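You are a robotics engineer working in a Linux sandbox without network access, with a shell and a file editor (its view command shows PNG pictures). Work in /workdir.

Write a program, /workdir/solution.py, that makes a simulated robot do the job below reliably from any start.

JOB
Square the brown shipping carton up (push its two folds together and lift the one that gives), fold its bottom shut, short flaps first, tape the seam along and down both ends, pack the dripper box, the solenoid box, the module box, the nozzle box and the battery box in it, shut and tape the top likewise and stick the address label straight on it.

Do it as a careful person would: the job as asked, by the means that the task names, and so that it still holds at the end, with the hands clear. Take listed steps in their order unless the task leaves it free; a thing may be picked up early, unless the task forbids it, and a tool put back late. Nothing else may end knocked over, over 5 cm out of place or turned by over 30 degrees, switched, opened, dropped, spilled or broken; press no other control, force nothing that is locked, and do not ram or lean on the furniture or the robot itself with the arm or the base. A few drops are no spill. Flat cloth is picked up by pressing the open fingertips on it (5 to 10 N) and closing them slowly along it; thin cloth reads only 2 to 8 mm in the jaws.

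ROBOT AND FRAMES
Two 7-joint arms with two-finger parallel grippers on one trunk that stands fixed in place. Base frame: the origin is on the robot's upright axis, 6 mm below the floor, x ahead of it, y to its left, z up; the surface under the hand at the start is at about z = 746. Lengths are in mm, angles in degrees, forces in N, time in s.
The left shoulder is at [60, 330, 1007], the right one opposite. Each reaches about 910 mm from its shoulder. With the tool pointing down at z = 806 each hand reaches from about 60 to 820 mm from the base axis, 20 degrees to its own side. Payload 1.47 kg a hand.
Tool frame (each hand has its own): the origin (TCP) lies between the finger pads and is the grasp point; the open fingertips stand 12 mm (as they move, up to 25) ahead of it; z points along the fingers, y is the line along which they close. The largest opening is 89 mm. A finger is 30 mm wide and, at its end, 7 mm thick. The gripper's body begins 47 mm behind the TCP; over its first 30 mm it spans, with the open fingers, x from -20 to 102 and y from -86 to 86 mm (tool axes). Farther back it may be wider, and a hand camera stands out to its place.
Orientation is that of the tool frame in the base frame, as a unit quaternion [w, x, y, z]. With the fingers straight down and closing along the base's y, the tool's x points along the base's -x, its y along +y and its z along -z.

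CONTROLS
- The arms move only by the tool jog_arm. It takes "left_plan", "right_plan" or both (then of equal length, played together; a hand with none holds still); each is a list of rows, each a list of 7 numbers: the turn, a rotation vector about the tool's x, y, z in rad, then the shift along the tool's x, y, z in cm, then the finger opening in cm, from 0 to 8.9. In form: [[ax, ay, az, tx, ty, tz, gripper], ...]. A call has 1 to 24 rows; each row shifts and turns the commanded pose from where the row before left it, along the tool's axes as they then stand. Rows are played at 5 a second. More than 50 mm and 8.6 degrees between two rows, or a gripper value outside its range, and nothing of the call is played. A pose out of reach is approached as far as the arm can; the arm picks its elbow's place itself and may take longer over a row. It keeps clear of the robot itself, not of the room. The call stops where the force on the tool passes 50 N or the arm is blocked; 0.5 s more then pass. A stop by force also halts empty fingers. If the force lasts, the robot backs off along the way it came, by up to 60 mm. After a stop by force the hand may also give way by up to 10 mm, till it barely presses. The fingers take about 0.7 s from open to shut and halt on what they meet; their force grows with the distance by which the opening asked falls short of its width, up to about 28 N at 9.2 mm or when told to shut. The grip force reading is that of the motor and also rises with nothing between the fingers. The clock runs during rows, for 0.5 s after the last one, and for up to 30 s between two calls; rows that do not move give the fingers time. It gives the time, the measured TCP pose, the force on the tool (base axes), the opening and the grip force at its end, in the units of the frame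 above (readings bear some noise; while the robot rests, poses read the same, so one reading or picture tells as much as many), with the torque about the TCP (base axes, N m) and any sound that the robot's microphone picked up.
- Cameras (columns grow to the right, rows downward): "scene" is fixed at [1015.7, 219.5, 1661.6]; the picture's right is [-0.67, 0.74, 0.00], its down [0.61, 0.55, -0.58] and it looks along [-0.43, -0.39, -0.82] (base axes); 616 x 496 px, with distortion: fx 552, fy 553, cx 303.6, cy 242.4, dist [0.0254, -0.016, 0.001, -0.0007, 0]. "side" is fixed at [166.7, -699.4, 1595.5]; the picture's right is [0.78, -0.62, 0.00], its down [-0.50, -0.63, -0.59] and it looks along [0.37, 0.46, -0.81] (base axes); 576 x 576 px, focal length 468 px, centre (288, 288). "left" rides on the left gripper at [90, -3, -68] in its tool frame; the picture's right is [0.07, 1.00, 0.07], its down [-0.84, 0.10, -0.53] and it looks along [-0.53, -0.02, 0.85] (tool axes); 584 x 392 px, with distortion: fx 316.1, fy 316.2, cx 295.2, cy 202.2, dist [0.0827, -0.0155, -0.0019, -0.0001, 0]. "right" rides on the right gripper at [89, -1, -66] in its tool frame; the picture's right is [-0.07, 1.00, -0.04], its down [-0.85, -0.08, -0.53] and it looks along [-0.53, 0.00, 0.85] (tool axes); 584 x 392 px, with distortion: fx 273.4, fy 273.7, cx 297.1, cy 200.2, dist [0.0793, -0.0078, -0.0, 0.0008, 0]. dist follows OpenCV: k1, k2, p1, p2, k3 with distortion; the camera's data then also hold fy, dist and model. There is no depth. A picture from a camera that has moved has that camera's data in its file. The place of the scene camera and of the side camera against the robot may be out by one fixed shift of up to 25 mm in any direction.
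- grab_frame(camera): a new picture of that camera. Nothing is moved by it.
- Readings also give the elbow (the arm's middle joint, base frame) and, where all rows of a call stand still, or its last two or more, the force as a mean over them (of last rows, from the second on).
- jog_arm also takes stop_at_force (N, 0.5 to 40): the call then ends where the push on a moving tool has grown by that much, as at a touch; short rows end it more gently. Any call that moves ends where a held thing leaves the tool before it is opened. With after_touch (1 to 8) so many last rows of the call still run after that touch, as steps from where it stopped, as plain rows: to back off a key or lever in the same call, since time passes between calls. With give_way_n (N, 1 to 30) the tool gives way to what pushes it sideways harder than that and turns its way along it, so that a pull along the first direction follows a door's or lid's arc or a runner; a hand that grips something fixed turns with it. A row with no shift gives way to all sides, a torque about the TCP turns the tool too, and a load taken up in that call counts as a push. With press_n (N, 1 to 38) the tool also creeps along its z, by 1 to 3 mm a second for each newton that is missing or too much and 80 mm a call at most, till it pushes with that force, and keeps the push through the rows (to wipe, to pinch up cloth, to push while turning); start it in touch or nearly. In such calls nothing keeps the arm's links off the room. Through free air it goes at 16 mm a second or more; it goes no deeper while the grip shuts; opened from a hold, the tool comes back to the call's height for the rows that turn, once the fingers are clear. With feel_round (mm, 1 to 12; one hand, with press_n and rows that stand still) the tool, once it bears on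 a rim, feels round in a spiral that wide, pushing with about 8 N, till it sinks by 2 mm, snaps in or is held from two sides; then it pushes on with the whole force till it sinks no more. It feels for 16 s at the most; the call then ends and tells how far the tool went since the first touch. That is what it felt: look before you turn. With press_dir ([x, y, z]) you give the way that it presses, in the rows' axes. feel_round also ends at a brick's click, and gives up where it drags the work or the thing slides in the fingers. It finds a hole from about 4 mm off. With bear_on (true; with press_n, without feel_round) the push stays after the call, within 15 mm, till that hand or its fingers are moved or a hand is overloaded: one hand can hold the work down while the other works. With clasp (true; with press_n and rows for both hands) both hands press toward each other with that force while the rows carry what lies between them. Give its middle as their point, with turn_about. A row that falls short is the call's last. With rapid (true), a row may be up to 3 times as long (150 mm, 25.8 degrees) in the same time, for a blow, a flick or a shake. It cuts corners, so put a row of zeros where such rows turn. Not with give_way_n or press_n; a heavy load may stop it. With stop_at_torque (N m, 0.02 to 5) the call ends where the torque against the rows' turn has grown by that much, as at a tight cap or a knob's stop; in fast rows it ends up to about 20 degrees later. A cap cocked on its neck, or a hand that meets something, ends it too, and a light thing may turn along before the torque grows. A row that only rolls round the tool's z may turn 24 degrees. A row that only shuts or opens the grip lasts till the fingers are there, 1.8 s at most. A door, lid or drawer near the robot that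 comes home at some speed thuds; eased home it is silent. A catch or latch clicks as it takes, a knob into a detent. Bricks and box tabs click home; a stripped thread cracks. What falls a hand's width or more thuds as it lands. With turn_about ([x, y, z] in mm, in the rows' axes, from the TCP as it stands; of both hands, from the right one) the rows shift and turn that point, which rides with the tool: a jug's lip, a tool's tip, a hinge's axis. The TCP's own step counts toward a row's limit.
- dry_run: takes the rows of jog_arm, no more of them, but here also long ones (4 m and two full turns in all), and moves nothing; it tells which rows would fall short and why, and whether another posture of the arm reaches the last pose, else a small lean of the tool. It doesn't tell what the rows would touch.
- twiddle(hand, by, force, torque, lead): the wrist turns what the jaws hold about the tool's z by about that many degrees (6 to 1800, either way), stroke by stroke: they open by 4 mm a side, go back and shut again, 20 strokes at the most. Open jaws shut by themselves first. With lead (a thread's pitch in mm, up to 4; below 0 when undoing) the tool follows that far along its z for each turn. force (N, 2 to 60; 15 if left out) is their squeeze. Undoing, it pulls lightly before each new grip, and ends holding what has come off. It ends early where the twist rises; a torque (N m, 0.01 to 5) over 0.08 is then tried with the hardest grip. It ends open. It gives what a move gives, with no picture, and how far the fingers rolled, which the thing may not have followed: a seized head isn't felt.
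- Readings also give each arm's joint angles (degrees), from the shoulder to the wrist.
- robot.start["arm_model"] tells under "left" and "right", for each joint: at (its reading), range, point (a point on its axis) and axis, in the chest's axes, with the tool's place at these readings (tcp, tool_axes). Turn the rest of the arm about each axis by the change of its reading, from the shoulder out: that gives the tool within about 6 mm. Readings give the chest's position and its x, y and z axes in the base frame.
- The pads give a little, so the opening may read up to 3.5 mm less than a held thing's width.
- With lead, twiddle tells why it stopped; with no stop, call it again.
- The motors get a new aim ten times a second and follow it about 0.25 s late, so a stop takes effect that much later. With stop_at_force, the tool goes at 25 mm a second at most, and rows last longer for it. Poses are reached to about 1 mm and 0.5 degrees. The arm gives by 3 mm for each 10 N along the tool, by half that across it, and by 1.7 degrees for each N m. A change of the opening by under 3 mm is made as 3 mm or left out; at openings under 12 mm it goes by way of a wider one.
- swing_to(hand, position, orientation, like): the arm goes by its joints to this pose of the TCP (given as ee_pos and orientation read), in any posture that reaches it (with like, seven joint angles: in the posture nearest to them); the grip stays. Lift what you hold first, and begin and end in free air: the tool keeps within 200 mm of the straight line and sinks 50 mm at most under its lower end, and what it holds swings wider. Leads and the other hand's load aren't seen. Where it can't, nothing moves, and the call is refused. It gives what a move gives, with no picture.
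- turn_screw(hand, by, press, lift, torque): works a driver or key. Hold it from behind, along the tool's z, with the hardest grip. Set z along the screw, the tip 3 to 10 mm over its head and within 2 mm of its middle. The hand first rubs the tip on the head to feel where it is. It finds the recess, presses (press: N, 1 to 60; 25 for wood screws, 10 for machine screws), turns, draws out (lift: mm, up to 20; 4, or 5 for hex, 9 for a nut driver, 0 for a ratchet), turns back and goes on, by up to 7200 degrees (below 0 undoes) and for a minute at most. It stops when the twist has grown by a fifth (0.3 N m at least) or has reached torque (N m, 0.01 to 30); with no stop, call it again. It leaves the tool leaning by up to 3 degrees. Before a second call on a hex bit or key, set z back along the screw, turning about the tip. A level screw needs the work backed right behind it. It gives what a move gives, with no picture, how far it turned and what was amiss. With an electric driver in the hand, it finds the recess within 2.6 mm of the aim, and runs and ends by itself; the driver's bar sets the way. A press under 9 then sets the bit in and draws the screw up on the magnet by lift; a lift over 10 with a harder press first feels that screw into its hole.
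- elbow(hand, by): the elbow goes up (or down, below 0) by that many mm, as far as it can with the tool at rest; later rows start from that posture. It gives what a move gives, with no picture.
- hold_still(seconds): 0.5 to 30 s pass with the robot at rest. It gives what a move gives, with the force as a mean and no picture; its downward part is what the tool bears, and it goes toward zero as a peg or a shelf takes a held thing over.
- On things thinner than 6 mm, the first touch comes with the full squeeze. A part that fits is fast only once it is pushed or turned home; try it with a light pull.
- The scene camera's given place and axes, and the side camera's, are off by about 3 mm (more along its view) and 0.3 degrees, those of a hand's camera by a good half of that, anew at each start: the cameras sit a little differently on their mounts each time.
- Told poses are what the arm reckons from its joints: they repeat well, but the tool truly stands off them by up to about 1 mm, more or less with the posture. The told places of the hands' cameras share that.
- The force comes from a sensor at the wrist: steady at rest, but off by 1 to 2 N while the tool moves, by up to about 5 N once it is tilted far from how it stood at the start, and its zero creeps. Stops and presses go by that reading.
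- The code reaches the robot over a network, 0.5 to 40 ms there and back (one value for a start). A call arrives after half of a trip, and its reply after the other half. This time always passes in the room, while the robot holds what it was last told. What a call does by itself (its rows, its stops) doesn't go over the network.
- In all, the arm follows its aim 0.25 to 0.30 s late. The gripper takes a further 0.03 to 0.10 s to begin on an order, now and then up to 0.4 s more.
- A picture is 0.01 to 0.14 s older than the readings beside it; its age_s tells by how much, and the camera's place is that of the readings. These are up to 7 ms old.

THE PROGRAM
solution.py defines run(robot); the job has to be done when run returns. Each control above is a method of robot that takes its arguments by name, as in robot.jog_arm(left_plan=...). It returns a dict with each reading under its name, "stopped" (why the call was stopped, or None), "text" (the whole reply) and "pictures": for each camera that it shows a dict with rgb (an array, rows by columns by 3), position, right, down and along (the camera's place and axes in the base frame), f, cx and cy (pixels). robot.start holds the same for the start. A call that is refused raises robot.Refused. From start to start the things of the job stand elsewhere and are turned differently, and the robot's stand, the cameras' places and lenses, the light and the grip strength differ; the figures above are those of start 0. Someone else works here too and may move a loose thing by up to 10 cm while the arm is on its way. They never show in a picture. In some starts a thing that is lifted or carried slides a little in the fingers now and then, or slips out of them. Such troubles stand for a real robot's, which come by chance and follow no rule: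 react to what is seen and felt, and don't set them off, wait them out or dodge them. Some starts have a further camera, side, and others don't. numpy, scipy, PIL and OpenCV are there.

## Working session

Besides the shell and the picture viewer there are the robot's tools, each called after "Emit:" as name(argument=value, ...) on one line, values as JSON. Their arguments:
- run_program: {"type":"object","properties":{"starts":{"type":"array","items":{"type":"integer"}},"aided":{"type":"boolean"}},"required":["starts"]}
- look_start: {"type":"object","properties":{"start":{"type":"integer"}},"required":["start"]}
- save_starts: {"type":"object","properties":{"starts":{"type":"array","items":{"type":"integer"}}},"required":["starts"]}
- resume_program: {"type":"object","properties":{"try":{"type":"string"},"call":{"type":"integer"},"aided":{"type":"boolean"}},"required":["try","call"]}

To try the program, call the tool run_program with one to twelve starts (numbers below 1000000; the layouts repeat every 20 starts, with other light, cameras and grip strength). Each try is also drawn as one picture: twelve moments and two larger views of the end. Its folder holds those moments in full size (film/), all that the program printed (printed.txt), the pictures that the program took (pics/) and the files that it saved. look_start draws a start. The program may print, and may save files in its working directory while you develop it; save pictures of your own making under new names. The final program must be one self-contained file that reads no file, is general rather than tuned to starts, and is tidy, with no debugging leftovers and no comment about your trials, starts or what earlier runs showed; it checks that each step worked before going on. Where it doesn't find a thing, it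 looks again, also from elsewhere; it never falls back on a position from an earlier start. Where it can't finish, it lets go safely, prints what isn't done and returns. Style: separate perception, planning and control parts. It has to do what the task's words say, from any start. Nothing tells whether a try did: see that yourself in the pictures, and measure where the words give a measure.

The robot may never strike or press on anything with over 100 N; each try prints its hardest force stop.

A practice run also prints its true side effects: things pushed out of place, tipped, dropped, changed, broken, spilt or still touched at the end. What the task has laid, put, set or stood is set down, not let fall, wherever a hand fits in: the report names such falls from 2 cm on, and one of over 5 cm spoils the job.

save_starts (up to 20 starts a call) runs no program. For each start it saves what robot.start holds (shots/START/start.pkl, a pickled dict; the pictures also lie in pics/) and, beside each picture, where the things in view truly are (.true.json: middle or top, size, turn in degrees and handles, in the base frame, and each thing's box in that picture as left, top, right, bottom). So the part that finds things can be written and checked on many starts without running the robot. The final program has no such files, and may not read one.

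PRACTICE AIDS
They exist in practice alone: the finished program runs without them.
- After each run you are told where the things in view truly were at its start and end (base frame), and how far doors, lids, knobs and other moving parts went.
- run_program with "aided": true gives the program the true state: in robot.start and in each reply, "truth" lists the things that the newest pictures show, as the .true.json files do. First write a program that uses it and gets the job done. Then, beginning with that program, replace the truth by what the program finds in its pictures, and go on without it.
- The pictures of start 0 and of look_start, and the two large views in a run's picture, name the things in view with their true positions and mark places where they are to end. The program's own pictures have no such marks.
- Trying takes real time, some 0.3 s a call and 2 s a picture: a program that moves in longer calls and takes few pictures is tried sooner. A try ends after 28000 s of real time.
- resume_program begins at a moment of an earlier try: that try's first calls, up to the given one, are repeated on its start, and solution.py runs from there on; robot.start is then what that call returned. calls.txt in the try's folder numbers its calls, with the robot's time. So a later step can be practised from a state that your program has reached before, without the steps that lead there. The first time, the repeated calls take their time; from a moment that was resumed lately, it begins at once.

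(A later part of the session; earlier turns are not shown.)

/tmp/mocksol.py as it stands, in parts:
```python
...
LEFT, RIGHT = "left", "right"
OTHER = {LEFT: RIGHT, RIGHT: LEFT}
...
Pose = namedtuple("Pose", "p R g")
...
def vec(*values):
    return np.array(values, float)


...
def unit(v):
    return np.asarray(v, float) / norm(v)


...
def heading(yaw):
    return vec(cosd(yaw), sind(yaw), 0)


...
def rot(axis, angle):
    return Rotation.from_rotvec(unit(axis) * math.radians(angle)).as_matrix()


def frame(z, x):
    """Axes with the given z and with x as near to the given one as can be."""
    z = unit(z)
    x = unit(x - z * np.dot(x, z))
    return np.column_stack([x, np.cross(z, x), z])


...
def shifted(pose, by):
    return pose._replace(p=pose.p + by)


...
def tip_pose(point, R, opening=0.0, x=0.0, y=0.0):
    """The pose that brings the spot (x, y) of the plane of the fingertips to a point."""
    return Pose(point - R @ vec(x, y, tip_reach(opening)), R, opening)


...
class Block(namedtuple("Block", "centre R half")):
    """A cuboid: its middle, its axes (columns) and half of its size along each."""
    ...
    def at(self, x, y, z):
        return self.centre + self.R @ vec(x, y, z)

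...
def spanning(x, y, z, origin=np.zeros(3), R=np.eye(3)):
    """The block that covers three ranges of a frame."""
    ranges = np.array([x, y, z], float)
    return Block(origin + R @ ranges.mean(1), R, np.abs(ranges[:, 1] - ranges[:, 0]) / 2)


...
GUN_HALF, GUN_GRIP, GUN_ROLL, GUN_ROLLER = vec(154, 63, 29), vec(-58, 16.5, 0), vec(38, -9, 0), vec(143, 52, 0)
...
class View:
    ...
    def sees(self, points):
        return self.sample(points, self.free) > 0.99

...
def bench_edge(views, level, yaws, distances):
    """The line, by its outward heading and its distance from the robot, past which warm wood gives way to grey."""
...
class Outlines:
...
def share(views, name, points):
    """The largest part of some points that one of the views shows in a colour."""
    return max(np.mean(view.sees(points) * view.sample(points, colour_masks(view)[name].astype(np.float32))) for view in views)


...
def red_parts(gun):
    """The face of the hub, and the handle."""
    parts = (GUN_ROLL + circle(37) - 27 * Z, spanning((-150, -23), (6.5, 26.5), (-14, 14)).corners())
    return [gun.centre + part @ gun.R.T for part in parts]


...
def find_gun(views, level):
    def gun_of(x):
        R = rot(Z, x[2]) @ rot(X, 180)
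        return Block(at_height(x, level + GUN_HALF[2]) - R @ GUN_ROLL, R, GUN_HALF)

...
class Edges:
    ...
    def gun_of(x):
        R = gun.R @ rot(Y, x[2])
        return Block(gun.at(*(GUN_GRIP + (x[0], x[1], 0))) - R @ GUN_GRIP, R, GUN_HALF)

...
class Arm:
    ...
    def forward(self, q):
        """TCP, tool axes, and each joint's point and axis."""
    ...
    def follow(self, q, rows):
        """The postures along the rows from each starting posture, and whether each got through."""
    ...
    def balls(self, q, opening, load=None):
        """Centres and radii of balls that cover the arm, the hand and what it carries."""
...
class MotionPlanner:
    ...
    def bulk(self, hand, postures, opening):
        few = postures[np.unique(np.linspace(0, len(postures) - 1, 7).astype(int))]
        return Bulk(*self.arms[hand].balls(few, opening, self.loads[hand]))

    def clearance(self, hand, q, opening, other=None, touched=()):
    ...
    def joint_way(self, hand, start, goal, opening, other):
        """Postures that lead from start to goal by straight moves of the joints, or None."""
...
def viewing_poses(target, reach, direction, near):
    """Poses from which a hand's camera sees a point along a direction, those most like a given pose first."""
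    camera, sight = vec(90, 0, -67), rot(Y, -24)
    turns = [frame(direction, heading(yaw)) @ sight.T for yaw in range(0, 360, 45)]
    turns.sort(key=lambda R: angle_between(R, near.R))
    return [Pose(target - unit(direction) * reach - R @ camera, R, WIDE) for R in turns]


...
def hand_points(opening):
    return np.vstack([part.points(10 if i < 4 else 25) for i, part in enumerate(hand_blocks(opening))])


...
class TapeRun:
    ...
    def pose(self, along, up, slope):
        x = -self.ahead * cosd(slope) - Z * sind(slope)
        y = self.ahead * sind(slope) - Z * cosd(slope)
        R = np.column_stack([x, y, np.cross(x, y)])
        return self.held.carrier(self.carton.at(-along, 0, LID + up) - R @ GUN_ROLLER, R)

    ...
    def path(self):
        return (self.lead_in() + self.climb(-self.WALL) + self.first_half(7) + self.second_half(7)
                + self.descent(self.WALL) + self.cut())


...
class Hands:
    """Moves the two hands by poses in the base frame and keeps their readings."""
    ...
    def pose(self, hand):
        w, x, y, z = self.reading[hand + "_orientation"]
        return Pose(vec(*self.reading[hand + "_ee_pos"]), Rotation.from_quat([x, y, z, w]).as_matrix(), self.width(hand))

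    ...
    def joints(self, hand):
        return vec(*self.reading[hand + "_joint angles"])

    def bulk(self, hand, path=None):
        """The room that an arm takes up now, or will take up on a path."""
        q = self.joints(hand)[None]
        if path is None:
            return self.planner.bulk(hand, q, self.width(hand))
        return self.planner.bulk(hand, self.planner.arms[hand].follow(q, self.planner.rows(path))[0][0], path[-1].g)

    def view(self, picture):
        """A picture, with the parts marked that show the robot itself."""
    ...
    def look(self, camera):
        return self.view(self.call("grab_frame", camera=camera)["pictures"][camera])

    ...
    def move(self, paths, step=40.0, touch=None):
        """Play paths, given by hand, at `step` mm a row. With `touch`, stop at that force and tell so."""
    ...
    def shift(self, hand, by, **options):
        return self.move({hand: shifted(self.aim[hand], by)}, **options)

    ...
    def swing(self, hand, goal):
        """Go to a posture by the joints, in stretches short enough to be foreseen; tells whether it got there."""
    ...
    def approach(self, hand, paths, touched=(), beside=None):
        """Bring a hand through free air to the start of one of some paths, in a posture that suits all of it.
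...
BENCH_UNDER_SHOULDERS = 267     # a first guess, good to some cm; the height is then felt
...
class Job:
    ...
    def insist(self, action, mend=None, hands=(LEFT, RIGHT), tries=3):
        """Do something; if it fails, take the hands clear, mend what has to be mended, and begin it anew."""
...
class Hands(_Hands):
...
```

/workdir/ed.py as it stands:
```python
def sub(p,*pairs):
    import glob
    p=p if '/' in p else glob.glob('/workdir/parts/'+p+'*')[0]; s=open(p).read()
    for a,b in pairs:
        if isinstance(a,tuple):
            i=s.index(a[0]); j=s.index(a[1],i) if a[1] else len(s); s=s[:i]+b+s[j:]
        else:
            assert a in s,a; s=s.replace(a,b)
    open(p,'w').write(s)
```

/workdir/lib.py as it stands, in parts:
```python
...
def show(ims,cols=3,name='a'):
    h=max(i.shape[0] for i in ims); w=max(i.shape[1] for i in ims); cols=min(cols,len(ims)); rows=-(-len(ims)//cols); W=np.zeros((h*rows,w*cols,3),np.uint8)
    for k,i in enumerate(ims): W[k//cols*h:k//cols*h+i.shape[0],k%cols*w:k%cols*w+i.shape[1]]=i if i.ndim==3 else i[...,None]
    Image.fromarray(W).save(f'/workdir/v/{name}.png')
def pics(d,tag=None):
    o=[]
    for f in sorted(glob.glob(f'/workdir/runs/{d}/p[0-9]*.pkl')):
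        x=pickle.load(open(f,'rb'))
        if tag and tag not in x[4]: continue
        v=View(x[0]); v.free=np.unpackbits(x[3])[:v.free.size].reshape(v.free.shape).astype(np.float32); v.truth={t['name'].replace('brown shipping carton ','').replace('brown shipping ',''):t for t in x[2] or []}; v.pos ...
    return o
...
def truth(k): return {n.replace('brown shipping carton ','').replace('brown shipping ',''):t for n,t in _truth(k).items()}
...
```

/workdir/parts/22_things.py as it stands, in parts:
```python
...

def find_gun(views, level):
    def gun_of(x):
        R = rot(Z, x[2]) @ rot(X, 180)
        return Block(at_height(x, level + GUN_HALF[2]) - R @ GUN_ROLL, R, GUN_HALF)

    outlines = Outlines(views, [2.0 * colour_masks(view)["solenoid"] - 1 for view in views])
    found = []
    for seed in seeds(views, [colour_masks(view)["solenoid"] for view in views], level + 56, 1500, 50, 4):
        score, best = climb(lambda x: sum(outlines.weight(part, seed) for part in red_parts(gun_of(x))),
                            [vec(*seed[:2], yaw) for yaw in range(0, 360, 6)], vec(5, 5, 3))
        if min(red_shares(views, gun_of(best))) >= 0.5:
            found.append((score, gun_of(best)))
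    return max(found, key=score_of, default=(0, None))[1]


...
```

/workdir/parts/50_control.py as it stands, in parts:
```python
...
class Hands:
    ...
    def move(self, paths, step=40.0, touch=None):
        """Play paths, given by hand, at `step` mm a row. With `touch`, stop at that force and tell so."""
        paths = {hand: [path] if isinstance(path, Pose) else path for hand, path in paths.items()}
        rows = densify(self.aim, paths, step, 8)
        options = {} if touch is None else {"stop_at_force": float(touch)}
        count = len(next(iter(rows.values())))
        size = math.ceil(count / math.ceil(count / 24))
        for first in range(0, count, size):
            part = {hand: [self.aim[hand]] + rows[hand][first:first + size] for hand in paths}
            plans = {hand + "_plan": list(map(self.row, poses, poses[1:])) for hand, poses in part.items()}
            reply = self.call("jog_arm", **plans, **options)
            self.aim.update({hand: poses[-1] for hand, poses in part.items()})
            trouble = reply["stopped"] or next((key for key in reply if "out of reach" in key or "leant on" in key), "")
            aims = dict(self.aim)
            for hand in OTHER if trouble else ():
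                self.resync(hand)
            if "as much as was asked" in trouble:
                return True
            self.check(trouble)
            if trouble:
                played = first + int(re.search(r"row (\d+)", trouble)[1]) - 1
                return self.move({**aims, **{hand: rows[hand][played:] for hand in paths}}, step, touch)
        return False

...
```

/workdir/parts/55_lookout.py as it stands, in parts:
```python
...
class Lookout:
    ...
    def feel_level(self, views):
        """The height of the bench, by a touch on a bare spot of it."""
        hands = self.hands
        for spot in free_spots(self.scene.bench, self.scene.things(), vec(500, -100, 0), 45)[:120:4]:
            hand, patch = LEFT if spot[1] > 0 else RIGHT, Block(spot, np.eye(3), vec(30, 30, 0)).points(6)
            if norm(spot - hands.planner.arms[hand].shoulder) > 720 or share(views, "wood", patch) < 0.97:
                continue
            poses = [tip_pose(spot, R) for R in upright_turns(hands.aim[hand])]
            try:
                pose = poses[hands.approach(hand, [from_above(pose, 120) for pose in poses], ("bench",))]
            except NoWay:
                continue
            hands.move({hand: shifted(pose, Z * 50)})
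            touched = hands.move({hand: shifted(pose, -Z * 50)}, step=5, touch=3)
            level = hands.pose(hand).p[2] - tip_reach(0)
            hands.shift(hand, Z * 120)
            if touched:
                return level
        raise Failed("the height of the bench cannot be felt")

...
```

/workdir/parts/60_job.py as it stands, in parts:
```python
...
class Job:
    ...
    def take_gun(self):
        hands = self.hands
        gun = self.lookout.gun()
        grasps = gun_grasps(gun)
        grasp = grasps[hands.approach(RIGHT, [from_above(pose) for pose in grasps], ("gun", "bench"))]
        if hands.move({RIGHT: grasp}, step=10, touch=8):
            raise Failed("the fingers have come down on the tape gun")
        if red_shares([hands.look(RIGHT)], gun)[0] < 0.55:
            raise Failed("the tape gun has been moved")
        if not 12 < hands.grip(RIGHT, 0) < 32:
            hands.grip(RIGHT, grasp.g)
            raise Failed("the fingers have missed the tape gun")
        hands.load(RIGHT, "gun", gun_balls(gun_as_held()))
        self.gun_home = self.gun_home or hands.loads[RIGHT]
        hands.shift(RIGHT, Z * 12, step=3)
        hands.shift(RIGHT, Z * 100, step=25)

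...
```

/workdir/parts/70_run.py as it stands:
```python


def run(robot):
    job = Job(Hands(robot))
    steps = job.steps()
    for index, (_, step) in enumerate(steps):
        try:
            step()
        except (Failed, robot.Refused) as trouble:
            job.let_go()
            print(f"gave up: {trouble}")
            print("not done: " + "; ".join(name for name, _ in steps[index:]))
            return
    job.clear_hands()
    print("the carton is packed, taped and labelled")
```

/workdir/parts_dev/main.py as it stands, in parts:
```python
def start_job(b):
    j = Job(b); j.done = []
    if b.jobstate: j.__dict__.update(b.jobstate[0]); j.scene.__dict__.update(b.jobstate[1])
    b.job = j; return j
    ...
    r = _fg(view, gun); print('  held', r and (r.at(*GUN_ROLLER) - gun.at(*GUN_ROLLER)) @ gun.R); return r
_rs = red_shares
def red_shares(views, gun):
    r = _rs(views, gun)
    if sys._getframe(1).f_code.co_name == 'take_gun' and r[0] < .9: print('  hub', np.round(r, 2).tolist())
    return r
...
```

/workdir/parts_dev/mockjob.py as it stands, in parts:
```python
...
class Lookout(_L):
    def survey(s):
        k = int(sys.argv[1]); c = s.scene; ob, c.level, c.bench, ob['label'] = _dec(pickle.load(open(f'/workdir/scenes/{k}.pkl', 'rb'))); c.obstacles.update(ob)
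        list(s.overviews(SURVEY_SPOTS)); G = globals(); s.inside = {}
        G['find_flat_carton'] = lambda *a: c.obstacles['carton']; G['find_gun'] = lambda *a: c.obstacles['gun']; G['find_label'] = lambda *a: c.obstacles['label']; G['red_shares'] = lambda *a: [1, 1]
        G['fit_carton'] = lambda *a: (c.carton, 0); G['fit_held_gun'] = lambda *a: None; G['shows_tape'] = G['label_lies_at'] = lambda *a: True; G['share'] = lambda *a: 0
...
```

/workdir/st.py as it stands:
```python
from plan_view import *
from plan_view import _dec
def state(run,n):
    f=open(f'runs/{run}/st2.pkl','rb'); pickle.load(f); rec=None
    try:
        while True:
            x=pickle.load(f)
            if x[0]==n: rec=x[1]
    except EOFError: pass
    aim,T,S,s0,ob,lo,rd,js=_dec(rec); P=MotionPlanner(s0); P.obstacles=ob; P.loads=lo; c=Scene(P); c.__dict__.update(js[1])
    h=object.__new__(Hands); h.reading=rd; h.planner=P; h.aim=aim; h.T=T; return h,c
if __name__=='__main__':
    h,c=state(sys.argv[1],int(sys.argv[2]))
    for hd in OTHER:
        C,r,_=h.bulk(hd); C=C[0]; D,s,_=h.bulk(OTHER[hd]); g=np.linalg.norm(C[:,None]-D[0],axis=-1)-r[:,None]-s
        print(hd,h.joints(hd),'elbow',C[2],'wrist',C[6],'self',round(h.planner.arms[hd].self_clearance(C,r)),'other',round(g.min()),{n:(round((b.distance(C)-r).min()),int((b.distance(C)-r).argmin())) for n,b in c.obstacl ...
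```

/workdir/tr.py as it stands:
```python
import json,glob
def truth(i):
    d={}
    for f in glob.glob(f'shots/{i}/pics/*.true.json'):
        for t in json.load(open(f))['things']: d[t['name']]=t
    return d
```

Emit:
run_program(starts=[42,45,46,48], aided=true)

```text
start 42: the program ran to its end; ended at 398 s after 213 calls; force stops 0; side effects: none; picture: runs/051_start42/film.png
truly, at the start (base frame, mm): brown shipping carton middle [443.0, -189.0, 732.0], turned -88.0 degrees; dripper box middle [364.0, 100.0, 750.0], turned -92.0 degrees; brown shipping carton inside top [403.0, -190.0, 824.0], turned -88.0 degrees; solenoid box middle [390.0, 282.0, 752.0], turned 84.0 degrees; module box middle [434.0, 75.0, 747.0], turned 68.0 degrees; nozzle box middle [558.0, 97.0, 745.0], turned -40.0 degrees; battery box middle [467.0, 176.0, 741.0], turned 158.0 degrees; address label middle [687.0, 145.0, 806.0], turned -102.0 degrees; brown shipping carton left wall middle [442.0, -169.0, 739.0], turned to 2.0 degrees (shut 90.0, open 0.0); brown shipping carton left top flap middle [529.0, -165.0, 739.0], turned to 0.0 degrees (shut 90.0, open 0.0); brown shipping carton front top flap middle [534.0, -185.0, 732.0], turned to 0.0 degrees (shut 90.0, open 0.0); brown shipping carton back wall middle [450.0, -369.0, 742.0], turned to 178.0 degrees (shut 90.0, open 0.0); brown shipping carton left bottom flap middle [354.0, -172.0, 739.0], turned to 0.0 degrees (shut 90.0, open 0.0); brown shipping carton back top flap middle [541.0, -365.0, 742.0], turned to 0.0 degrees (shut 90.0, open 0.0); brown shipping carton front bottom flap middle [351.0, -193.0, 732.0], turned to 0.0 degrees (shut 90.0, open 0.0); brown shipping carton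 right wall middle [451.0, -389.0, 735.0], turned to 2.0 degrees (shut 90.0, open 0.0)
truly, at the end (base frame, mm): dripper box middle [364.0, 100.0, 750.0], turned -92.0 degrees; brown shipping carton inside top [482.0, -164.0, 906.0], turned -80.0 degrees; solenoid box middle [390.0, 282.0, 752.0], turned 84.0 degrees; module box middle [434.0, 75.0, 747.0], turned 68.0 degrees; nozzle box middle [558.0, 97.0, 745.0], turned -40.0 degrees; battery box middle [467.0, 176.0, 741.0], turned 158.0 degrees; address label middle [687.0, 145.0, 806.0], turned -102.0 degrees; brown shipping carton left bottom flap middle [471.0, -99.0, 911.0], turned to 87.6 degrees (shut 90.0, open 0.0); brown shipping carton back bottom flap middle [537.0, -155.0, 940.0], turned to 52.7 degrees (shut 90.0, open 0.0); brown shipping carton front bottom flap middle [428.0, -174.0, 940.0], turned to 52.7 degrees (shut 90.0, open 0.0); brown shipping carton left wall middle [463.0, -54.0, 867.0], turned to 89.9 degrees (shut 90.0, open 0.0); brown shipping carton right bottom flap middle [494.0, -229.0, 910.0], turned to 87.6 degrees (shut 90.0, open 0.0); brown shipping carton back wall middle [573.0, -148.0, 867.0], turned to 90.1 degrees (shut 90.0, open 0.0); brown shipping carton left top flap middle [463.0, -54.0, 779.0], turned to -0.0 degrees (shut 90.0, open 0.0); brown shipping carton right wall middle [502.0, -274.0, 867.0], turned to 89.9 degrees (shut 90.0, open 0.0); brown shipping carton back top flap middle [572.0, -149.0, 776.0], turned to 1.5 degrees (shut 90.0, open 0.0)
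truly, parts that move: brown shipping carton left wall turns from 90 (shut) to 0 (open) degrees: 2 at the start, 2 to 135 on the way, 89.9 at the end; brown shipping carton left top flap turns from 90 (shut) to 0 (open) degrees: 0 at the start, 0 to 0 on the way, -0 at the end; brown shipping carton front top flap turns from 90 (shut) to 0 (open) degrees: 0 at the start, -0.2 to 1.6 on the way, -0.2 at the end; brown shipping carton back wall turns from 90 (shut) to 0 (open) degrees: 178 at the start, 45 to 178 on the way, 90.1 at the end; brown shipping carton left bottom flap turns from 90 (shut) to 0 (open) degrees: 0 at the start, 0 to 114.7 on the way, 87.6 at the end; brown shipping carton back top flap turns from 90 (shut) to 0 (open) degrees: 0 at the start, -0.2 to 2.2 on the way, 1.5 at the end; brown shipping carton front bottom flap turns from 90 (shut) to 0 (open) degrees: 0 at the start, 0 to 90.3 on the way, 52.7 at the end; brown shipping carton right wall turns from 90 (shut) to 0 (open) degrees: 2 at the start, 2 to 135 on the way, 89.9 at the end
#12 survey ben;   fit tube [0.81] [1.1 1. ] [-0.5 -4.9]
#29 square car;   chose place to work  18 ([480.0, -165.0], -80) 1s
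  fit open [0.81] [1.6 3.9] [0.7 1.7]
#42 stand cart; #85 fold botto;   hub [0.4399999976158142, 0.5]
trying again: the tape gun has been moved
  hub [0.4000000059604645, 0.5]
trying again: the tape gun has been moved
  hub [0.4000000059604645, 0.5]
trying again: the tape gun has been moved
  hub [0.4000000059604645, 0.5]
trying again: the tape gun has been moved
  hub [0.4399999976158142, 0.5]
trying again: the tape gun has been moved
  hub [0.4399999976158142, 0.5]
trying again: the tape gun has been moved
  hub [0.4399999976158142, 0.5]
trying again: the tape gun has been moved
  hub [0.4399999976158142, 0.5]
trying again: the tape gun has been moved
  hub [0.4000000059604645, 0.5]
trying again: the tape gun has been moved
  hub [0.4000000059604645, 0.5]
trying again: the tape gun has been moved
  hub [0.4000000059604645, 0.5]
trying again: the tape gun has been moved
  hub [0.4000000059604645, 0.5]
EXC tape:2130 > insist:1908 > lay_tape:2102 > insist:1908 > present_gun:2088 > take_gun:2075 Failed('the tape gun has been moved') #211
#213 end, real 502s cpu 18s

start 45: the program ran to its end; ended at 21 s after 13 calls; force stops 1, the hardest at 50 N; side effects: none; picture: runs/051_start45/film.png
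truly, at the start (base frame, mm): brown shipping carton middle [517.0, -98.0, 732.0], turned -99.0 degrees; dripper box middle [347.0, 263.0, 750.0], turned 35.0 degrees; brown shipping carton inside top [478.0, -92.0, 824.0], turned -99.0 degrees; solenoid box middle [455.0, 98.0, 752.0], turned -31.0 degrees; module box middle [568.0, 205.0, 747.0], turned 33.0 degrees; nozzle box middle [321.0, 79.0, 745.0], turned -41.0 degrees; battery box middle [331.0, -18.0, 741.0], turned -171.0 degrees; address label middle [648.0, 110.0, 806.0], turned -90.0 degrees; brown shipping carton back bottom flap middle [399.0, -262.0, 742.0], turned to 0.0 degrees (shut 90.0, open 0.0); brown shipping carton back wall middle [490.0, -276.0, 742.0], turned to 178.0 degrees (shut 90.0, open 0.0); brown shipping carton back top flap middle [580.0, -290.0, 742.0], turned to 0.0 degrees (shut 90.0, open 0.0); brown shipping carton front bottom flap middle [427.0, -84.0, 732.0], turned to 0.0 degrees (shut 90.0, open 0.0); brown shipping carton left bottom flap middle [433.0, -65.0, 739.0], turned to 0.0 degrees (shut 90.0, open 0.0); brown shipping carton left wall middle [520.0, -78.0, 739.0], turned to 2.0 degrees (shut 90.0, open 0.0); brown shipping carton front top flap middle [607.0, -112.0, 732.0], turned to 0.0 degrees (shut 90.0, open 0.0); brown shipping carton left top flap middle [606.0, -91.0, 739.0], turned to 0.0 degrees (shut 90.0, open 0.0)
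truly, at the end (base frame, mm): brown shipping carton middle [517.0, -98.0, 732.0], turned -99.0 degrees; dripper box middle [347.0, 263.0, 750.0], turned 35.0 degrees; brown shipping carton inside top [478.0, -92.0, 824.0], turned -99.0 degrees; solenoid box middle [455.0, 98.0, 752.0], turned -31.0 degrees; module box middle [568.0, 205.0, 747.0], turned 33.0 degrees; nozzle box middle [321.0, 79.0, 745.0], turned -41.0 degrees; battery box middle [331.0, -18.0, 741.0], turned -171.0 degrees; address label middle [648.0, 110.0, 806.0], turned -90.0 degrees; brown shipping carton left bottom flap middle [433.0, -65.0, 739.0], turned to 0.0 degrees (shut 90.0, open 0.0); brown shipping carton front bottom flap middle [427.0, -84.0, 732.0], turned to 0.0 degrees (shut 90.0, open 0.0); brown shipping carton back bottom flap middle [399.0, -262.0, 742.0], turned to 0.0 degrees (shut 90.0, open 0.0); brown shipping carton left wall middle [520.0, -78.0, 739.0], turned to 2.0 degrees (shut 90.0, open 0.0); brown shipping carton back wall middle [490.0, -276.0, 742.0], turned to 178.0 degrees (shut 90.0, open 0.0); brown shipping carton left top flap middle [606.0, -91.0, 739.0], turned to 0.0 degrees (shut 90.0, open 0.0); brown shipping carton front top flap middle [607.0, -112.0, 732.0], turned to 0.0 degrees (shut 90.0, open 0.0); brown shipping carton back top flap middle [580.0, -290.0, 742.0], turned to 0.0 degrees (shut 90.0, open 0.0)
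truly, parts that move: brown shipping carton back bottom flap turns from 90 (shut) to 0 (open) degrees: 0 at the start, 0 to 0 on the way, 0 at the end; brown shipping carton back wall turns from 90 (shut) to 0 (open) degrees: 178 at the start, 178 to 178 on the way, 178 at the end; brown shipping carton back top flap turns from 90 (shut) to 0 (open) degrees: 0 at the start, 0 to 0 on the way, 0 at the end; brown shipping carton front bottom flap turns from 90 (shut) to 0 (open) degrees: 0 at the start, 0 to 0 on the way, 0 at the end; brown shipping carton left bottom flap turns from 90 (shut) to 0 (open) degrees: 0 at the start, 0 to 0 on the way, 0 at the end; brown shipping carton left wall turns from 90 (shut) to 0 (open) degrees: 2 at the start, 2 to 2 on the way, 2 at the end; brown shipping carton front top flap turns from 90 (shut) to 0 (open) degrees: 0 at the start, 0 to 0 on the way, 0 at the end; brown shipping carton left top flap turns from 90 (shut) to 0 (open) degrees: 0 at the start, 0 to 0 on the way, 0 at the end
#11 {'stopped': 'stopped in row 14 (right hand): the force on the tool passed its limit at 50 N (the readings are from after the stop); the commanded pose is now the measured one'}
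EXC survey:1797 > feel_level:1780 > move:1597 > check:1577 Failed('stopped in row 14 (right hand): the force on the tool passed its limit at 50 N (the readings are from after the stop); the commanded pose is now the measured one') #11
#13 end, real 31s cpu 5s

start 46: the program ran to its end; ended at 431 s after 227 calls; force stops 0; side effects: none; picture: runs/051_start46/film.png
truly, at the start (base frame, mm): brown shipping carton middle [529.0, -159.0, 743.0], turned -104.0 degrees; dripper box middle [491.0, 277.0, 761.0], turned 178.0 degrees; brown shipping carton inside top [490.0, -150.0, 835.0], turned -104.0 degrees; solenoid box middle [490.0, 43.0, 763.0], turned -84.0 degrees; module box middle [422.0, 151.0, 758.0], turned -18.0 degrees; nozzle box middle [810.0, 47.0, 756.0], turned 137.0 degrees; battery box middle [389.0, -8.0, 752.0], turned 170.0 degrees; address label middle [589.0, 67.0, 817.0], turned -92.0 degrees; brown shipping carton back top flap middle [575.0, -355.0, 754.0], turned to 0.0 degrees (shut 90.0, open 0.0); brown shipping carton right top flap middle [566.0, -374.0, 746.0], turned to -0.0 degrees (shut 90.0, open 0.0); brown shipping carton front top flap middle [617.0, -181.0, 743.0], turned to 0.0 degrees (shut 90.0, open 0.0); brown shipping carton left top flap middle [618.0, -160.0, 750.0], turned to 0.0 degrees (shut 90.0, open 0.0); brown shipping carton back wall middle [486.0, -334.0, 754.0], turned to 178.0 degrees (shut 90.0, open 0.0); brown shipping carton right wall middle [481.0, -354.0, 746.0], turned to 2.0 degrees (shut 90.0, open 0.0); brown shipping carton left wall middle [533.0, -139.0, 750.0], turned to 2.0 degrees (shut 90.0, open 0.0); leaflet middle [869.0, -234.0, 874.0], turned -100.0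 degrees
truly, at the end (base frame, mm): dripper box middle [491.0, 277.0, 761.0], turned 178.0 degrees; brown shipping carton inside top [482.0, -178.0, 918.0], turned -81.0 degrees; solenoid box middle [490.0, 43.0, 763.0], turned -84.0 degrees; module box middle [422.0, 151.0, 758.0], turned -18.0 degrees; nozzle box middle [810.0, 47.0, 756.0], turned 137.0 degrees; battery box middle [389.0, -8.0, 752.0], turned 170.0 degrees; address label middle [589.0, 67.0, 817.0], turned -92.0 degrees; brown shipping carton left bottom flap middle [472.0, -113.0, 922.0], turned to 87.6 degrees (shut 90.0, open 0.0); brown shipping carton back bottom flap middle [537.0, -169.0, 951.0], turned to 52.7 degrees (shut 90.0, open 0.0); brown shipping carton front bottom flap middle [427.0, -187.0, 951.0], turned to 52.8 degrees (shut 90.0, open 0.0); brown shipping carton left wall middle [464.0, -68.0, 878.0], turned to 90.0 degrees (shut 90.0, open 0.0); brown shipping carton right bottom flap middle [493.0, -243.0, 922.0], turned to 87.7 degrees (shut 90.0, open 0.0); brown shipping carton back wall middle [573.0, -163.0, 878.0], turned to 90.0 degrees (shut 90.0, open 0.0); brown shipping carton left top flap middle [464.0, -68.0, 791.0], turned to -0.0 degrees (shut 90.0, open 0.0); brown shipping carton right wall middle [500.0, -288.0, 878.0], turned to 90.0 degrees (shut 90.0, open 0.0); brown shipping carton back top flap middle [572.0, -164.0, 787.0], turned to 1.5 degrees (shut 90.0, open 0.0)
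truly, parts that move: brown shipping carton back top flap turns from 90 (shut) to 0 (open) degrees: 0 at the start, 0 to 2.6 on the way, 1.5 at the end; brown shipping carton right top flap turns from 90 (shut) to 0 (open) degrees: -0 at the start, -0 to -0 on the way, 0 at the end; brown shipping carton front top flap turns from 90 (shut) to 0 (open) degrees: 0 at the start, -1.1 to 1.4 on the way, -1.1 at the end; brown shipping carton left top flap turns from 90 (shut) to 0 (open) degrees: 0 at the start, 0 to 0 on the way, -0 at the end; brown shipping carton back wall turns from 90 (shut) to 0 (open) degrees: 178 at the start, 45 to 178 on the way, 90 at the end; brown shipping carton right wall turns from 90 (shut) to 0 (open) degrees: 2 at the start, 2 to 135 on the way, 90 at the end; brown shipping carton left wall turns from 90 (shut) to 0 (open) degrees: 2 at the start, 2 to 135 on the way, 90 at the end; brown shipping carton left bottom flap turns from 90 (shut) to 0 (open) degrees: 0 at the start, 0 to 114.4 on the way, 87.6 at the end
#12 survey ben;   chose room to square 18 ([506.0, -246.0], -114) 3s
  fit tube [0.81] [-3.3 11.6] [ 2.  -4.1]
#43 square car;   chose place to work  20 ([480.0, -180.0], -80) 0s
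#45 swing posture off by 5
#56 stand cart;   fit shut [0.79] [-2.6  3.6] [-0.   0.6]
#95 fold botto;   hub [0.47999998927116394, 0.5]
trying again: the tape gun has been moved
  hub [0.47999998927116394, 0.5]
trying again: the tape gun has been moved
  hub [0.47999998927116394, 0.5]
trying again: the tape gun has been moved
  hub [0.47999998927116394, 0.5]
trying again: the tape gun has been moved
  hub [0.47999998927116394, 0.5]
trying again: the tape gun has been moved
  hub [0.47999998927116394, 0.5]
trying again: the tape gun has been moved
  hub [0.47999998927116394, 0.5]
trying again: the tape gun has been moved
  hub [0.47999998927116394, 0.5]
trying again: the tape gun has been moved
  hub [0.47999998927116394, 0.5]
trying again: the tape gun has been moved
  hub [0.47999998927116394, 0.5]
trying again: the tape gun has been moved
  hub [0.47999998927116394, 0.5]
trying again: the tape gun has been moved
  hub [0.4399999976158142, 0.5]
EXC tape:2130 > insist:1908 > lay_tape:2102 > insist:1908 > present_gun:2088 > take_gun:2075 Failed('the tape gun has been moved') #225
#227 end, real 533s cpu 20s

start 48: the program ran to its end; ended at 386 s after 197 calls; force stops 0; side effects: none; picture: runs/051_start48/film.png
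truly, at the start (base frame, mm): brown shipping carton middle [402.0, -223.0, 744.0], turned -90.0 degrees; dripper box middle [397.0, -36.0, 762.0], turned -75.0 degrees; brown shipping carton inside top [362.0, -223.0, 836.0], turned -90.0 degrees; solenoid box middle [263.0, 177.0, 764.0], turned -81.0 degrees; module box middle [379.0, 106.0, 759.0], turned 105.0 degrees; nozzle box middle [462.0, 29.0, 757.0], turned 81.0 degrees; battery box middle [359.0, 256.0, 753.0], turned -169.0 degrees; address label middle [620.0, 95.0, 818.0], turned -100.0 degrees; brown shipping carton left top flap middle [489.0, -203.0, 751.0], turned to 0.0 degrees (shut 90.0, open 0.0); brown shipping carton front top flap middle [493.0, -223.0, 744.0], turned to 0.0 degrees (shut 90.0, open 0.0); brown shipping carton left wall middle [402.0, -203.0, 751.0], turned to 2.0 degrees (shut 90.0, open 0.0); brown shipping carton back top flap middle [492.0, -403.0, 754.0], turned to 0.0 degrees (shut 90.0, open 0.0); leaflet middle [712.0, -216.0, 875.0], turned -89.0 degrees; brown shipping carton back wall middle [401.0, -403.0, 754.0], turned to 178.0 degrees (shut 90.0, open 0.0); brown shipping carton right top flap middle [489.0, -423.0, 747.0], turned to -0.0 degrees (shut 90.0, open 0.0); brown shipping carton left bottom flap middle [314.0, -202.0, 751.0], turned to 0.0 degrees (shut 90.0, open 0.0)
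truly, at the end (base frame, mm): brown shipping carton middle [548.0, -223.0, 790.0], turned -82.0 degrees; dripper box middle [475.0, -249.0, 770.0], turned 98.0 degrees; brown shipping carton inside top [457.0, -235.0, 750.0], turned -82.0 degrees; solenoid box middle [263.0, 177.0, 764.0], turned -81.0 degrees; module box middle [379.0, 106.0, 759.0], turned 105.0 degrees; nozzle box middle [462.0, 29.0, 757.0], turned 81.0 degrees; battery box middle [359.0, 256.0, 753.0], turned -169.0 degrees; address label middle [620.0, 95.0, 818.0], turned -100.0 degrees; brown shipping carton right top flap middle [472.0, -348.0, 877.0], turned to -0.1 degrees (shut 90.0, open 0.0); brown shipping carton back top flap middle [367.0, -252.0, 881.0], turned to 0.8 degrees (shut 90.0, open 0.0); brown shipping carton right wall middle [472.0, -348.0, 790.0], turned to 88.7 degrees (shut 90.0, open 0.0); brown shipping carton front top flap middle [548.0, -223.0, 881.0], turned to -0.1 degrees (shut 90.0, open 0.0); brown shipping carton back wall middle [366.0, -252.0, 790.0], turned to 91.3 degrees (shut 90.0, open 0.0); red tape gun middle [473.0, -619.0, 771.0], turned 22.0 degrees; brown shipping carton right bottom flap middle [465.0, -303.0, 748.0], turned to 89.9 degrees (shut 90.0, open 0.0); brown shipping carton left top flap middle [442.0, -128.0, 877.0], turned to 1.3 degrees (shut 90.0, open 0.0)
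truly, parts that move: brown shipping carton left top flap turns from 90 (shut) to 0 (open) degrees: 0 at the start, -0.1 to 1.4 on the way, 1.3 at the end; brown shipping carton front top flap turns from 90 (shut) to 0 (open) degrees: 0 at the start, -0.3 to 1.5 on the way, -0.1 at the end; brown shipping carton left wall turns from 90 (shut) to 0 (open) degrees: 2 at the start, 2 to 135 on the way, 88.7 at the end; brown shipping carton back top flap turns from 90 (shut) to 0 (open) degrees: 0 at the start, -0.3 to 1.1 on the way, 0.8 at the end; brown shipping carton back wall turns from 90 (shut) to 0 (open) degrees: 178 at the start, 45 to 178 on the way, 91.3 at the end; brown shipping carton right top flap turns from 90 (shut) to 0 (open) degrees: -0 at the start, -0.1 to 0.1 on the way, -0.1 at the end; brown shipping carton left bottom flap turns from 90 (shut) to 0 (open) degrees: 0 at the start, -0.1 to 115.5 on the way, 89.9 at the end; brown shipping carton right wall turns from 90 (shut) to 0 (open) degrees: 2 at the start, 2 to 135 on the way, 88.7 at the end
#16 survey ben;   fit tube [0.82] [-0.7 13.1] [ 0.8 -4.6]
#33 square car;   chose place to work  18 ([465.0, -210.0], -85) 1s
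  fit open [0.77] [-1.3  4.9] [0.5 1.9]
#48 stand cart; #85 fold botto;   held [ 0.1 -1.  -1. ]
#128 {'heard': 'snap'}
#144 tape botto;   chose room to turn t 19 ([450.0, -240.0], -80) 4s
#151 {'stopped': 'stopped in row 7 (left hand): the held thing left the tool; the commanded pose is now the measured one'}
  fit open [0.77] [0.4 9.6] [-2.3 -1.3]
#173 turn carto;   fit open [0.75] [-1.4  2. ] [ 0.  -1.2]
#194 NOWAY right reach pack 1 now [ 52. -38. -49. 114. -28.  93. -81.] 151.0
why right -10 [-60.  75. 118. 116. -59. 101. 147.] self 160 {'other': (-10, 18, 9, 0, 18)} slack 23 J 7 jump 4 bend 115 lost 0 / 20
#195 {'stopped': 'stopped in row 14 (left hand): the arm was blocked; the commanded pose is now the measured one', 'the left forearm leant on something, up to 58 N': ''}
EXC pack:2191 > reach:1694 > park:1687 > _approach:2362 > approach:1669 > move:1597 > check:1577 Failed('stopped in row 14 (left hand): the arm was blocked; the commanded pose is now the measured one') #195
#197 end, real 468s cpu 24s
```

```bash
cd /workdir; sed -n 7,13p runs/051_start45/trace.txt | cut -c1-250; sed -n 174,197p runs/051_start48/trace.txt | cut -c1-150; cat > /tmp/a.py <<'E'
import sys; sys.path.insert(0,'/workdir')
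from st import *
np.set_printoptions(precision=2)
for k in (194,195):
    h,c=state('051_start48',k); W=c.obstacles['wall']; n=W.R[:,0]; D=W.centre@n-W.half[0]
    arm=h.planner.arms[LEFT]; p,R,pts,ax=arm.forward(h.joints(LEFT))
    el,wr=pts[3],pts[4]; al=ax[4]*np.sign(ax[4]@(wr-el)); off=unit((wr-el)-al*((wr-el)@al))
    print(h.joints(LEFT),'elbow',el,'wrist',wr,'n',n,D,'n in (axis,along,off)',n@ax[3],n@al,n@off,'dist',D-n@el)
    C,r=arm.balls(h.joints(LEFT),0); print((D-C@n-r)[:10])
E
python3 /tmp/a.py; python3 st.py 051_start48 195
```

```text
#7 t7 jog_a picture._approach | l [ 462.9  229.4 1114.2] F[-0.2  0.3  0.2] w88.8 
#8 pic left
#9 t13 jog_a feel_level._approach | r [ 314.7 -118.3  884. ] F[ 0.2 -0.3  0.3] w0.0 
#10 t14 jog_a feel_level.move | r [ 315.4 -118.8  814.3] F[ 0.4  0.5 -0.4] w0.0 
#11 t18 jog_a feel_level.move | r [ 315.3 -119.6  755.1] F[0.4 0.2 0.7] w0.0 {'stopped': 'stopped in row 14 (right hand): the force on the tool passed its limit at 50 N (the readings are from after the stop); the commanded pose is now the measured on
#12 t18 jog_a clear_hands.withdraw | l [ 462.8  228.7 1115.5] F[-0.4  0.2 -0.2] w88.8 
#13 t21 jog_a clear_hands.withdraw | r [ 315.  -119.3 1009.2] F[0.  0.3 0. ] w0.0 
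#174 t342 jog_a picture._approach | l [397.8  18.9 982.7] F[-0.2 -0.9 -0.1] w88.8 
#175 t342 jog_a picture._approach | l [398.6  20.3 983.9] F[-0.5 -0.2 -0.2] w88.8 
#176 pic left
#177 t348 swing lift_box.reach | l [400.6 -40.7 890. ] F[ 0.3  0.3 -0.1] w88.8 
#178 t350 jog_a lift_box.reach | l [399.7 -39.8 891.2] F[ 0.3  0.3 -0.3] w72.0 
#179 t351 jog_a lift_box.move | l [400.  -40.3 831.2] F[ 0.1  0.3 -0.1] w72.0 
#180 t353 jog_a lift_box.move | l [400.2 -40.2 781.1] F[ 0.1  0.2 -0.3] w72.0 
#181 pic left
#182 t355 jog_a lift_box.grip_gently | l [399.9 -40.2 781.1] F[ 0.5  0.3 -0.2] w49.2 
#183 t356 jog_a lift_box.grip_gently | l [399.9 -40.2 781.2] F[ 0.2  0.5 -0.1] w48.4 
#184 t357 jog_a lift_box.shift | l [399.5 -39.6 791.2] F[ 0.2  0.4 -0.9] w48.4 
#185 t359 jog_a lift_box.shift | l [399.8 -39.9 890.7] F[ 0.1  0.5 -1.3] w48.4 
#186 t360 swing bring_in.reach | l [ 606.1   35.3 1073.2] F[ 0.   0.5 -1.2] w48.4 
#187 t364 swing bring_in.reach | l [ 472.6 -245.7 1002.8] F[-0.4  0.2 -1. ] w48.4 
#188 t373 jog_a set_down.move | l [ 472.4 -244.7  788.9] F[ 0.  -0.3 -0.3] w48.4 {'stopped': 'touch'}
#189 t375 jog_a set_down.grip | l [ 471.7 -244.   788.8] F[-0.1 -0.2 -0.3] w54.8 
#190 t376 jog_a bring_in.shift | l [ 472.3 -244.6  830.1] F[-0.2 -0.1 -0.6] w54.8 
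#191 t377 jog_a bring_in.move | l [ 472.9 -245.6 1002.7] F[ 0.1 -0.1  0.1] w54.8 
#192 t379 jog_a picture._approach | l [ 435.7 -151.2 1114.1] F[-0.5 -0.2 -1.4] w88.8 
#193 t379 jog_a picture._approach | l [ 435.8 -149.2 1118.3] F[-0.4  0.  -0.4] w88.8 
#194 pic left
#195 t385 jog_a pack.reach | l [ 409.4  413.1 1095.2] F[ 0.3  0.6 -0.3] w88.8 {'stopped': 'stopped in row 14 (left hand): the arm was blocked; the com
#196 t386 jog_a clear_hands.withdraw | l [ 409.3  413.2 1096. ] F[ 0.3  0.7 -0.3] w88.8 
#197 t386 jog_a clear_hands.withdraw | r [ 411.6 -450.5 1098.5] F[0.2 0.1 0.5] w59.2 
[ 38.    3.7   8.9 100.   23.6  48.8 -56.6] elbow [ 110.69  280.04 1296.15] wrist [ 350.67   23.75 1290.54] n [0.03 1.   0.  ] 534.0 n in (axis,along,off) 0.7084691745617231 -0.6874388945970846 -0.15889399010921318 dist 250.27067277646438
[142.68 149.02 145.3  248.41 273.94 256.98 310.54 372.41 440.03 467.64]
[  17.3  -47.1  -24.4  138.9  -17.1   61.9 -129.3] elbow [-107.39  404.84 1241.61] wrist [ 240.15  419.32 1289.67] n [0.03 1.   0.  ] 534.0 n in (axis,along,off) 0.9526181556149839 0.008586168008210831 0.30527604421784704 dist 133.15032380039747
[108.79  94.81  14.76 149.6  110.59  56.92  58.28  57.5   48.56  55.56]
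left [  17.3  -47.1  -24.4  138.9  -17.1   61.9 -129.3] elbow [-107.3  457.3 1225. ] wrist [  40.8  424.6 1304.6] self 169 other 635 {'wall': (15, 2)}
right [ 52.4 -38.3 -49.2 113.9 -27.8  93.2 -81.3] elbow [ -11.4 -428.9 1284.1] wrist [ 139.7 -492.2 1334.1] self 181 other 635 {}
```

```bash
cd /workdir
cat > /tmp/e.py <<'E'
import sys; sys.path.insert(0,'/workdir')
from ed import sub
sub('22',(('def red_shares(','def find_gun('),'''def red_cores(gun):
    return [part.mean(0) + (part - part.mean(0)) * 0.7 for part in red_parts(gun)]


def hub_lies_at(view, gun):
    """Whether what a picture from close by shows of the place of the gun's hub is red."""
    hub = red_cores(gun)[0]
    return share([view], "solenoid", hub) >= 0.6 * view.sees(hub).mean()


'''),('min(red_shares(views, gun_of(best))) >= 0.5','min(share(views, "solenoid", core) for core in red_cores(gun_of(best))) >= 0.5'))
sub('60',('red_shares([hands.look(RIGHT)], gun)[0] < 0.55','not hub_lies_at(hands.look(RIGHT), gun)'))
sub('55',('''            hands.move({hand: shifted(pose, Z * 50)})
            touched = hands.move({hand: shifted(pose, -Z * 50)}, step=5, touch=3)''','''            hands.move({hand: shifted(pose, Z * 35)})
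            touched = hands.move({hand: shifted(pose, -Z * 35)}, step=2, touch=3)'''))
sub('50',('if "as much as was asked" in trouble:','if touch and ("as much as was asked" in trouble or "force on the tool" in trouble):'))
sub('parts_dev/main.py',(('_rs = red_shares','_bi ='),''))
sub('parts_dev/mockjob.py',("G['red_shares'] = lambda *a: [1, 1]","G['hub_lies_at'] = lambda *a: True"))
E
python3 /tmp/e.py
cat > /tmp/a.py <<'E'
import sys; sys.path.insert(0,'/workdir')
from lib import *
ims=[]
for d in ('051_start42','051_start46','051_start48'):
    v=[v for v in pics(d,'take_gun') if 'picture' not in v.tag][0]; t=v.truth['red tape gun']; g=Block(vec(*t['centre']),rot(Z,t['yaw'])@rot(X,180),GUN_HALF)
    print([(hub_lies_at(v,g._replace(centre=g.at(x,y,0)))) for x,y in ((0,0),(20,0),(-20,0),(40,0),(-40,0),(0,20),(0,-20))], share([v],'solenoid',red_cores(g)[0]), v.sees(red_cores(g)[0]).mean()); ims.append(v.rgb)
show(ims)
E
python3 /tmp/a.py
cat > parts_dev/x9.py <<'E'
def main(b):
    j = start_job(b)
    P = b.planner; arm = P.arms[LEFT]
    level = P.arms[LEFT].shoulder[2] - BENCH_UNDER_SHOULDERS
    views = [b.look(hand) for hand in OTHER]
    end = bench_edge(views, level, np.arange(56, 125.), np.arange(250, 1000, 4.)); print(end)
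    P.obstacles.update(wall=spanning((end.distance + 20, 3000), (-3000, 3000), (0, 3000), R=rot(Z, end.yaw)), bench=spanning((0, 3000), (-3000, 3000), (0, 860)), back=spanning((640, 3000), (-3000, 3000), (0, 1040)))
    n, t = heading(end.yaw), heading(end.yaw - 90)
    try:
        b.approach(RIGHT, [[p] for d in (vec(-.5,1,0), vec(-.7,1,-.2), vec(-.3,1,-.1)) for r in (800, 900) for p in viewing_poses(vec(-50, 530, 1250), r, d, b.aim[RIGHT])]); b.look(RIGHT)
    except NoWay: pass
    for s, z in ((500, 1100), (250, 1350), (-250, 1250)):
        pt = n * (end.distance - 10) + t * s + Z * z
        poses = [tip_pose(pt, frame(n - Z * k + t * m, x)) for m in (0, -.7) for k in (0.3, 1, 0) for x in (t, -t, Z, -Z)]
        try: b.approach(LEFT, [[p] for p in poses])
        except NoWay: continue
        hit = b.shift(LEFT, n * 130, step=3, touch=3)
        p = b.pose(LEFT); pts = p.p + hand_points(0) @ p.R.T
        print('hit', hit, s, z, (pts @ n).max() - end.distance)
        b.shift(LEFT, -n * 80)
    b.look(RIGHT)
    D = end.distance + 58; rng = np.random.default_rng(1)
    Q = vec(0, 0, 0, 110, 0, 50, 0) + rng.uniform(-1, 1, (40000, 7)) * vec(130, 70, 130, 40, 90, 50, 140)
    C, r = arm.balls(Q, 0); G = D - C @ n - r; p, R = arm.forward(Q)[:2]
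    ok = (G.min(1) > 62) & (G.min(1) < 75) & (P.clearance(LEFT, Q, 0, b.bulk(RIGHT)) > 22) & (R[:, 2, 2] < -.7) & (p[:, 0] > 300)
    for ball in (2, 2, 3, 5, 6, 8):
        for i in np.flatnonzero(ok & (G.argmin(1) == ball))[:60]:
            ok[i] = False
            rows = P.rows([Pose(p[i], R[i], 0), Pose(p[i] + n * 200, R[i], 0)]); tr, good = arm.follow(Q[i][None], rows)
            g = D - arm.balls(tr[0], 0)[0] @ n - r; k = np.argmax(g.min(1) < -10)
            if not good[0] or k == 0 or g[k].argmin() != ball or g[k, 10:].min() < 30: continue
            way = P.joint_way(LEFT, b.joints(LEFT), Q[i], 0, b.bulk(RIGHT))
            if not way or not all(b.swing(LEFT, q) for q in way): continue
            here = b.aim[LEFT]
            for k in range(32):
                try: b.shift(LEFT, n * 7)
                except Failed as e: break
            q = b.joints(LEFT); _, _, pts, ax = arm.forward(q); el, wr = pts[3], pts[4]; al = ax[4] * np.sign(ax[4] @ (wr - el)); off = unit((wr - el) - al * ((wr - el) @ al))
            print('ball', ball, k, q, 'n', (100 * vec(n @ ax[3], n @ al, n @ off)).round(), 'el', el.round(), round(D - n @ el), (D - arm.balls(q, 0)[0] @ n - r)[:10].round())
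            b.look(RIGHT); b.move({LEFT: here})
            break
E
./b x9
```

```text
[np.True_, np.True_, np.False_, np.True_, np.False_, np.False_, np.True_] 0.4 0.4
[np.True_, np.True_, np.False_, np.True_, np.False_, np.False_, np.True_] 0.48 0.48
[np.True_, np.True_, np.True_, np.True_, np.False_, np.False_, np.False_] 1.0 1.0
```

Emit:
run_program(starts=[48], aided=true)

```text
start 48: the program ran to its end; ended at 33 s after 13 calls; force stops 1, the hardest at 255 N; side effects: none; picture: runs/052_start48/film.png
truly, at the start (base frame, mm): brown shipping carton middle [402.0, -223.0, 744.0], turned -90.0 degrees; dripper box middle [397.0, -36.0, 762.0], turned -75.0 degrees; brown shipping carton inside top [362.0, -223.0, 836.0], turned -90.0 degrees; solenoid box middle [263.0, 177.0, 764.0], turned -81.0 degrees; module box middle [379.0, 106.0, 759.0], turned 105.0 degrees; nozzle box middle [462.0, 29.0, 757.0], turned 81.0 degrees; battery box middle [359.0, 256.0, 753.0], turned -169.0 degrees; address label middle [620.0, 95.0, 818.0], turned -100.0 degrees; brown shipping carton left top flap middle [489.0, -203.0, 751.0], turned to 0.0 degrees (shut 90.0, open 0.0); brown shipping carton front top flap middle [493.0, -223.0, 744.0], turned to 0.0 degrees (shut 90.0, open 0.0); brown shipping carton left wall middle [402.0, -203.0, 751.0], turned to 2.0 degrees (shut 90.0, open 0.0); brown shipping carton back top flap middle [492.0, -403.0, 754.0], turned to 0.0 degrees (shut 90.0, open 0.0); leaflet middle [712.0, -216.0, 875.0], turned -89.0 degrees; brown shipping carton back wall middle [401.0, -403.0, 754.0], turned to 178.0 degrees (shut 90.0, open 0.0); brown shipping carton right top flap middle [489.0, -423.0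, 747.0], turned to -0.0 degrees (shut 90.0, open 0.0); brown shipping carton left bottom flap middle [314.0, -202.0, 751.0], turned to 0.0 degrees (shut 90.0, open 0.0)
truly, at the end (base frame, mm): brown shipping carton middle [402.0, -223.0, 744.0], turned -90.0 degrees; dripper box middle [397.0, -36.0, 762.0], turned -75.0 degrees; brown shipping carton inside top [362.0, -223.0, 836.0], turned -90.0 degrees; solenoid box middle [263.0, 177.0, 764.0], turned -81.0 degrees; module box middle [379.0, 106.0, 759.0], turned 105.0 degrees; nozzle box middle [462.0, 29.0, 757.0], turned 81.0 degrees; battery box middle [359.0, 256.0, 753.0], turned -169.0 degrees; address label middle [620.0, 95.0, 818.0], turned -100.0 degrees
truly, parts that move: brown shipping carton left top flap turns from 90 (shut) to 0 (open) degrees: 0 at the start, 0 to 0 on the way, 0 at the end; brown shipping carton front top flap turns from 90 (shut) to 0 (open) degrees: 0 at the start, 0 to 0 on the way, 0 at the end; brown shipping carton left wall turns from 90 (shut) to 0 (open) degrees: 2 at the start, 2 to 2 on the way, 2 at the end; brown shipping carton back top flap turns from 90 (shut) to 0 (open) degrees: 0 at the start, 0 to 0 on the way, 0 at the end; brown shipping carton back wall turns from 90 (shut) to 0 (open) degrees: 178 at the start, 178 to 178 on the way, 178 at the end; brown shipping carton right top flap turns from 90 (shut) to 0 (open) degrees: -0 at the start, -0 to -0 on the way, -0 at the end; brown shipping carton left bottom flap turns from 90 (shut) to 0 (open) degrees: 0 at the start, 0 to 0 on the way, 0 at the end
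Edge(yaw=np.float64(88.0), distance=np.float64(476.0))
hit True 500 1100 61.02008886679698
hit True 250 1350 65.19211759934899
#13 {'stopped': 'stopped (left hand): the force on the tool passed its limit at 255 N (the readings are from after the stop); the commanded pose is now the measured one', 'stopped (left hand)': 'the force on the tool passed its limit at 255 N (the readin
#13 swing posture off by 52
EXC _approach:2367 > approach:1680 > <genexpr>:1680 > swing:1659 > check:1582 Failed('stopped (left hand): the force on the tool passed its limit at 255 N (the readings are from after the stop); the commanded pose is now the measured one')
#13 end, real 31s cpu 4s
```

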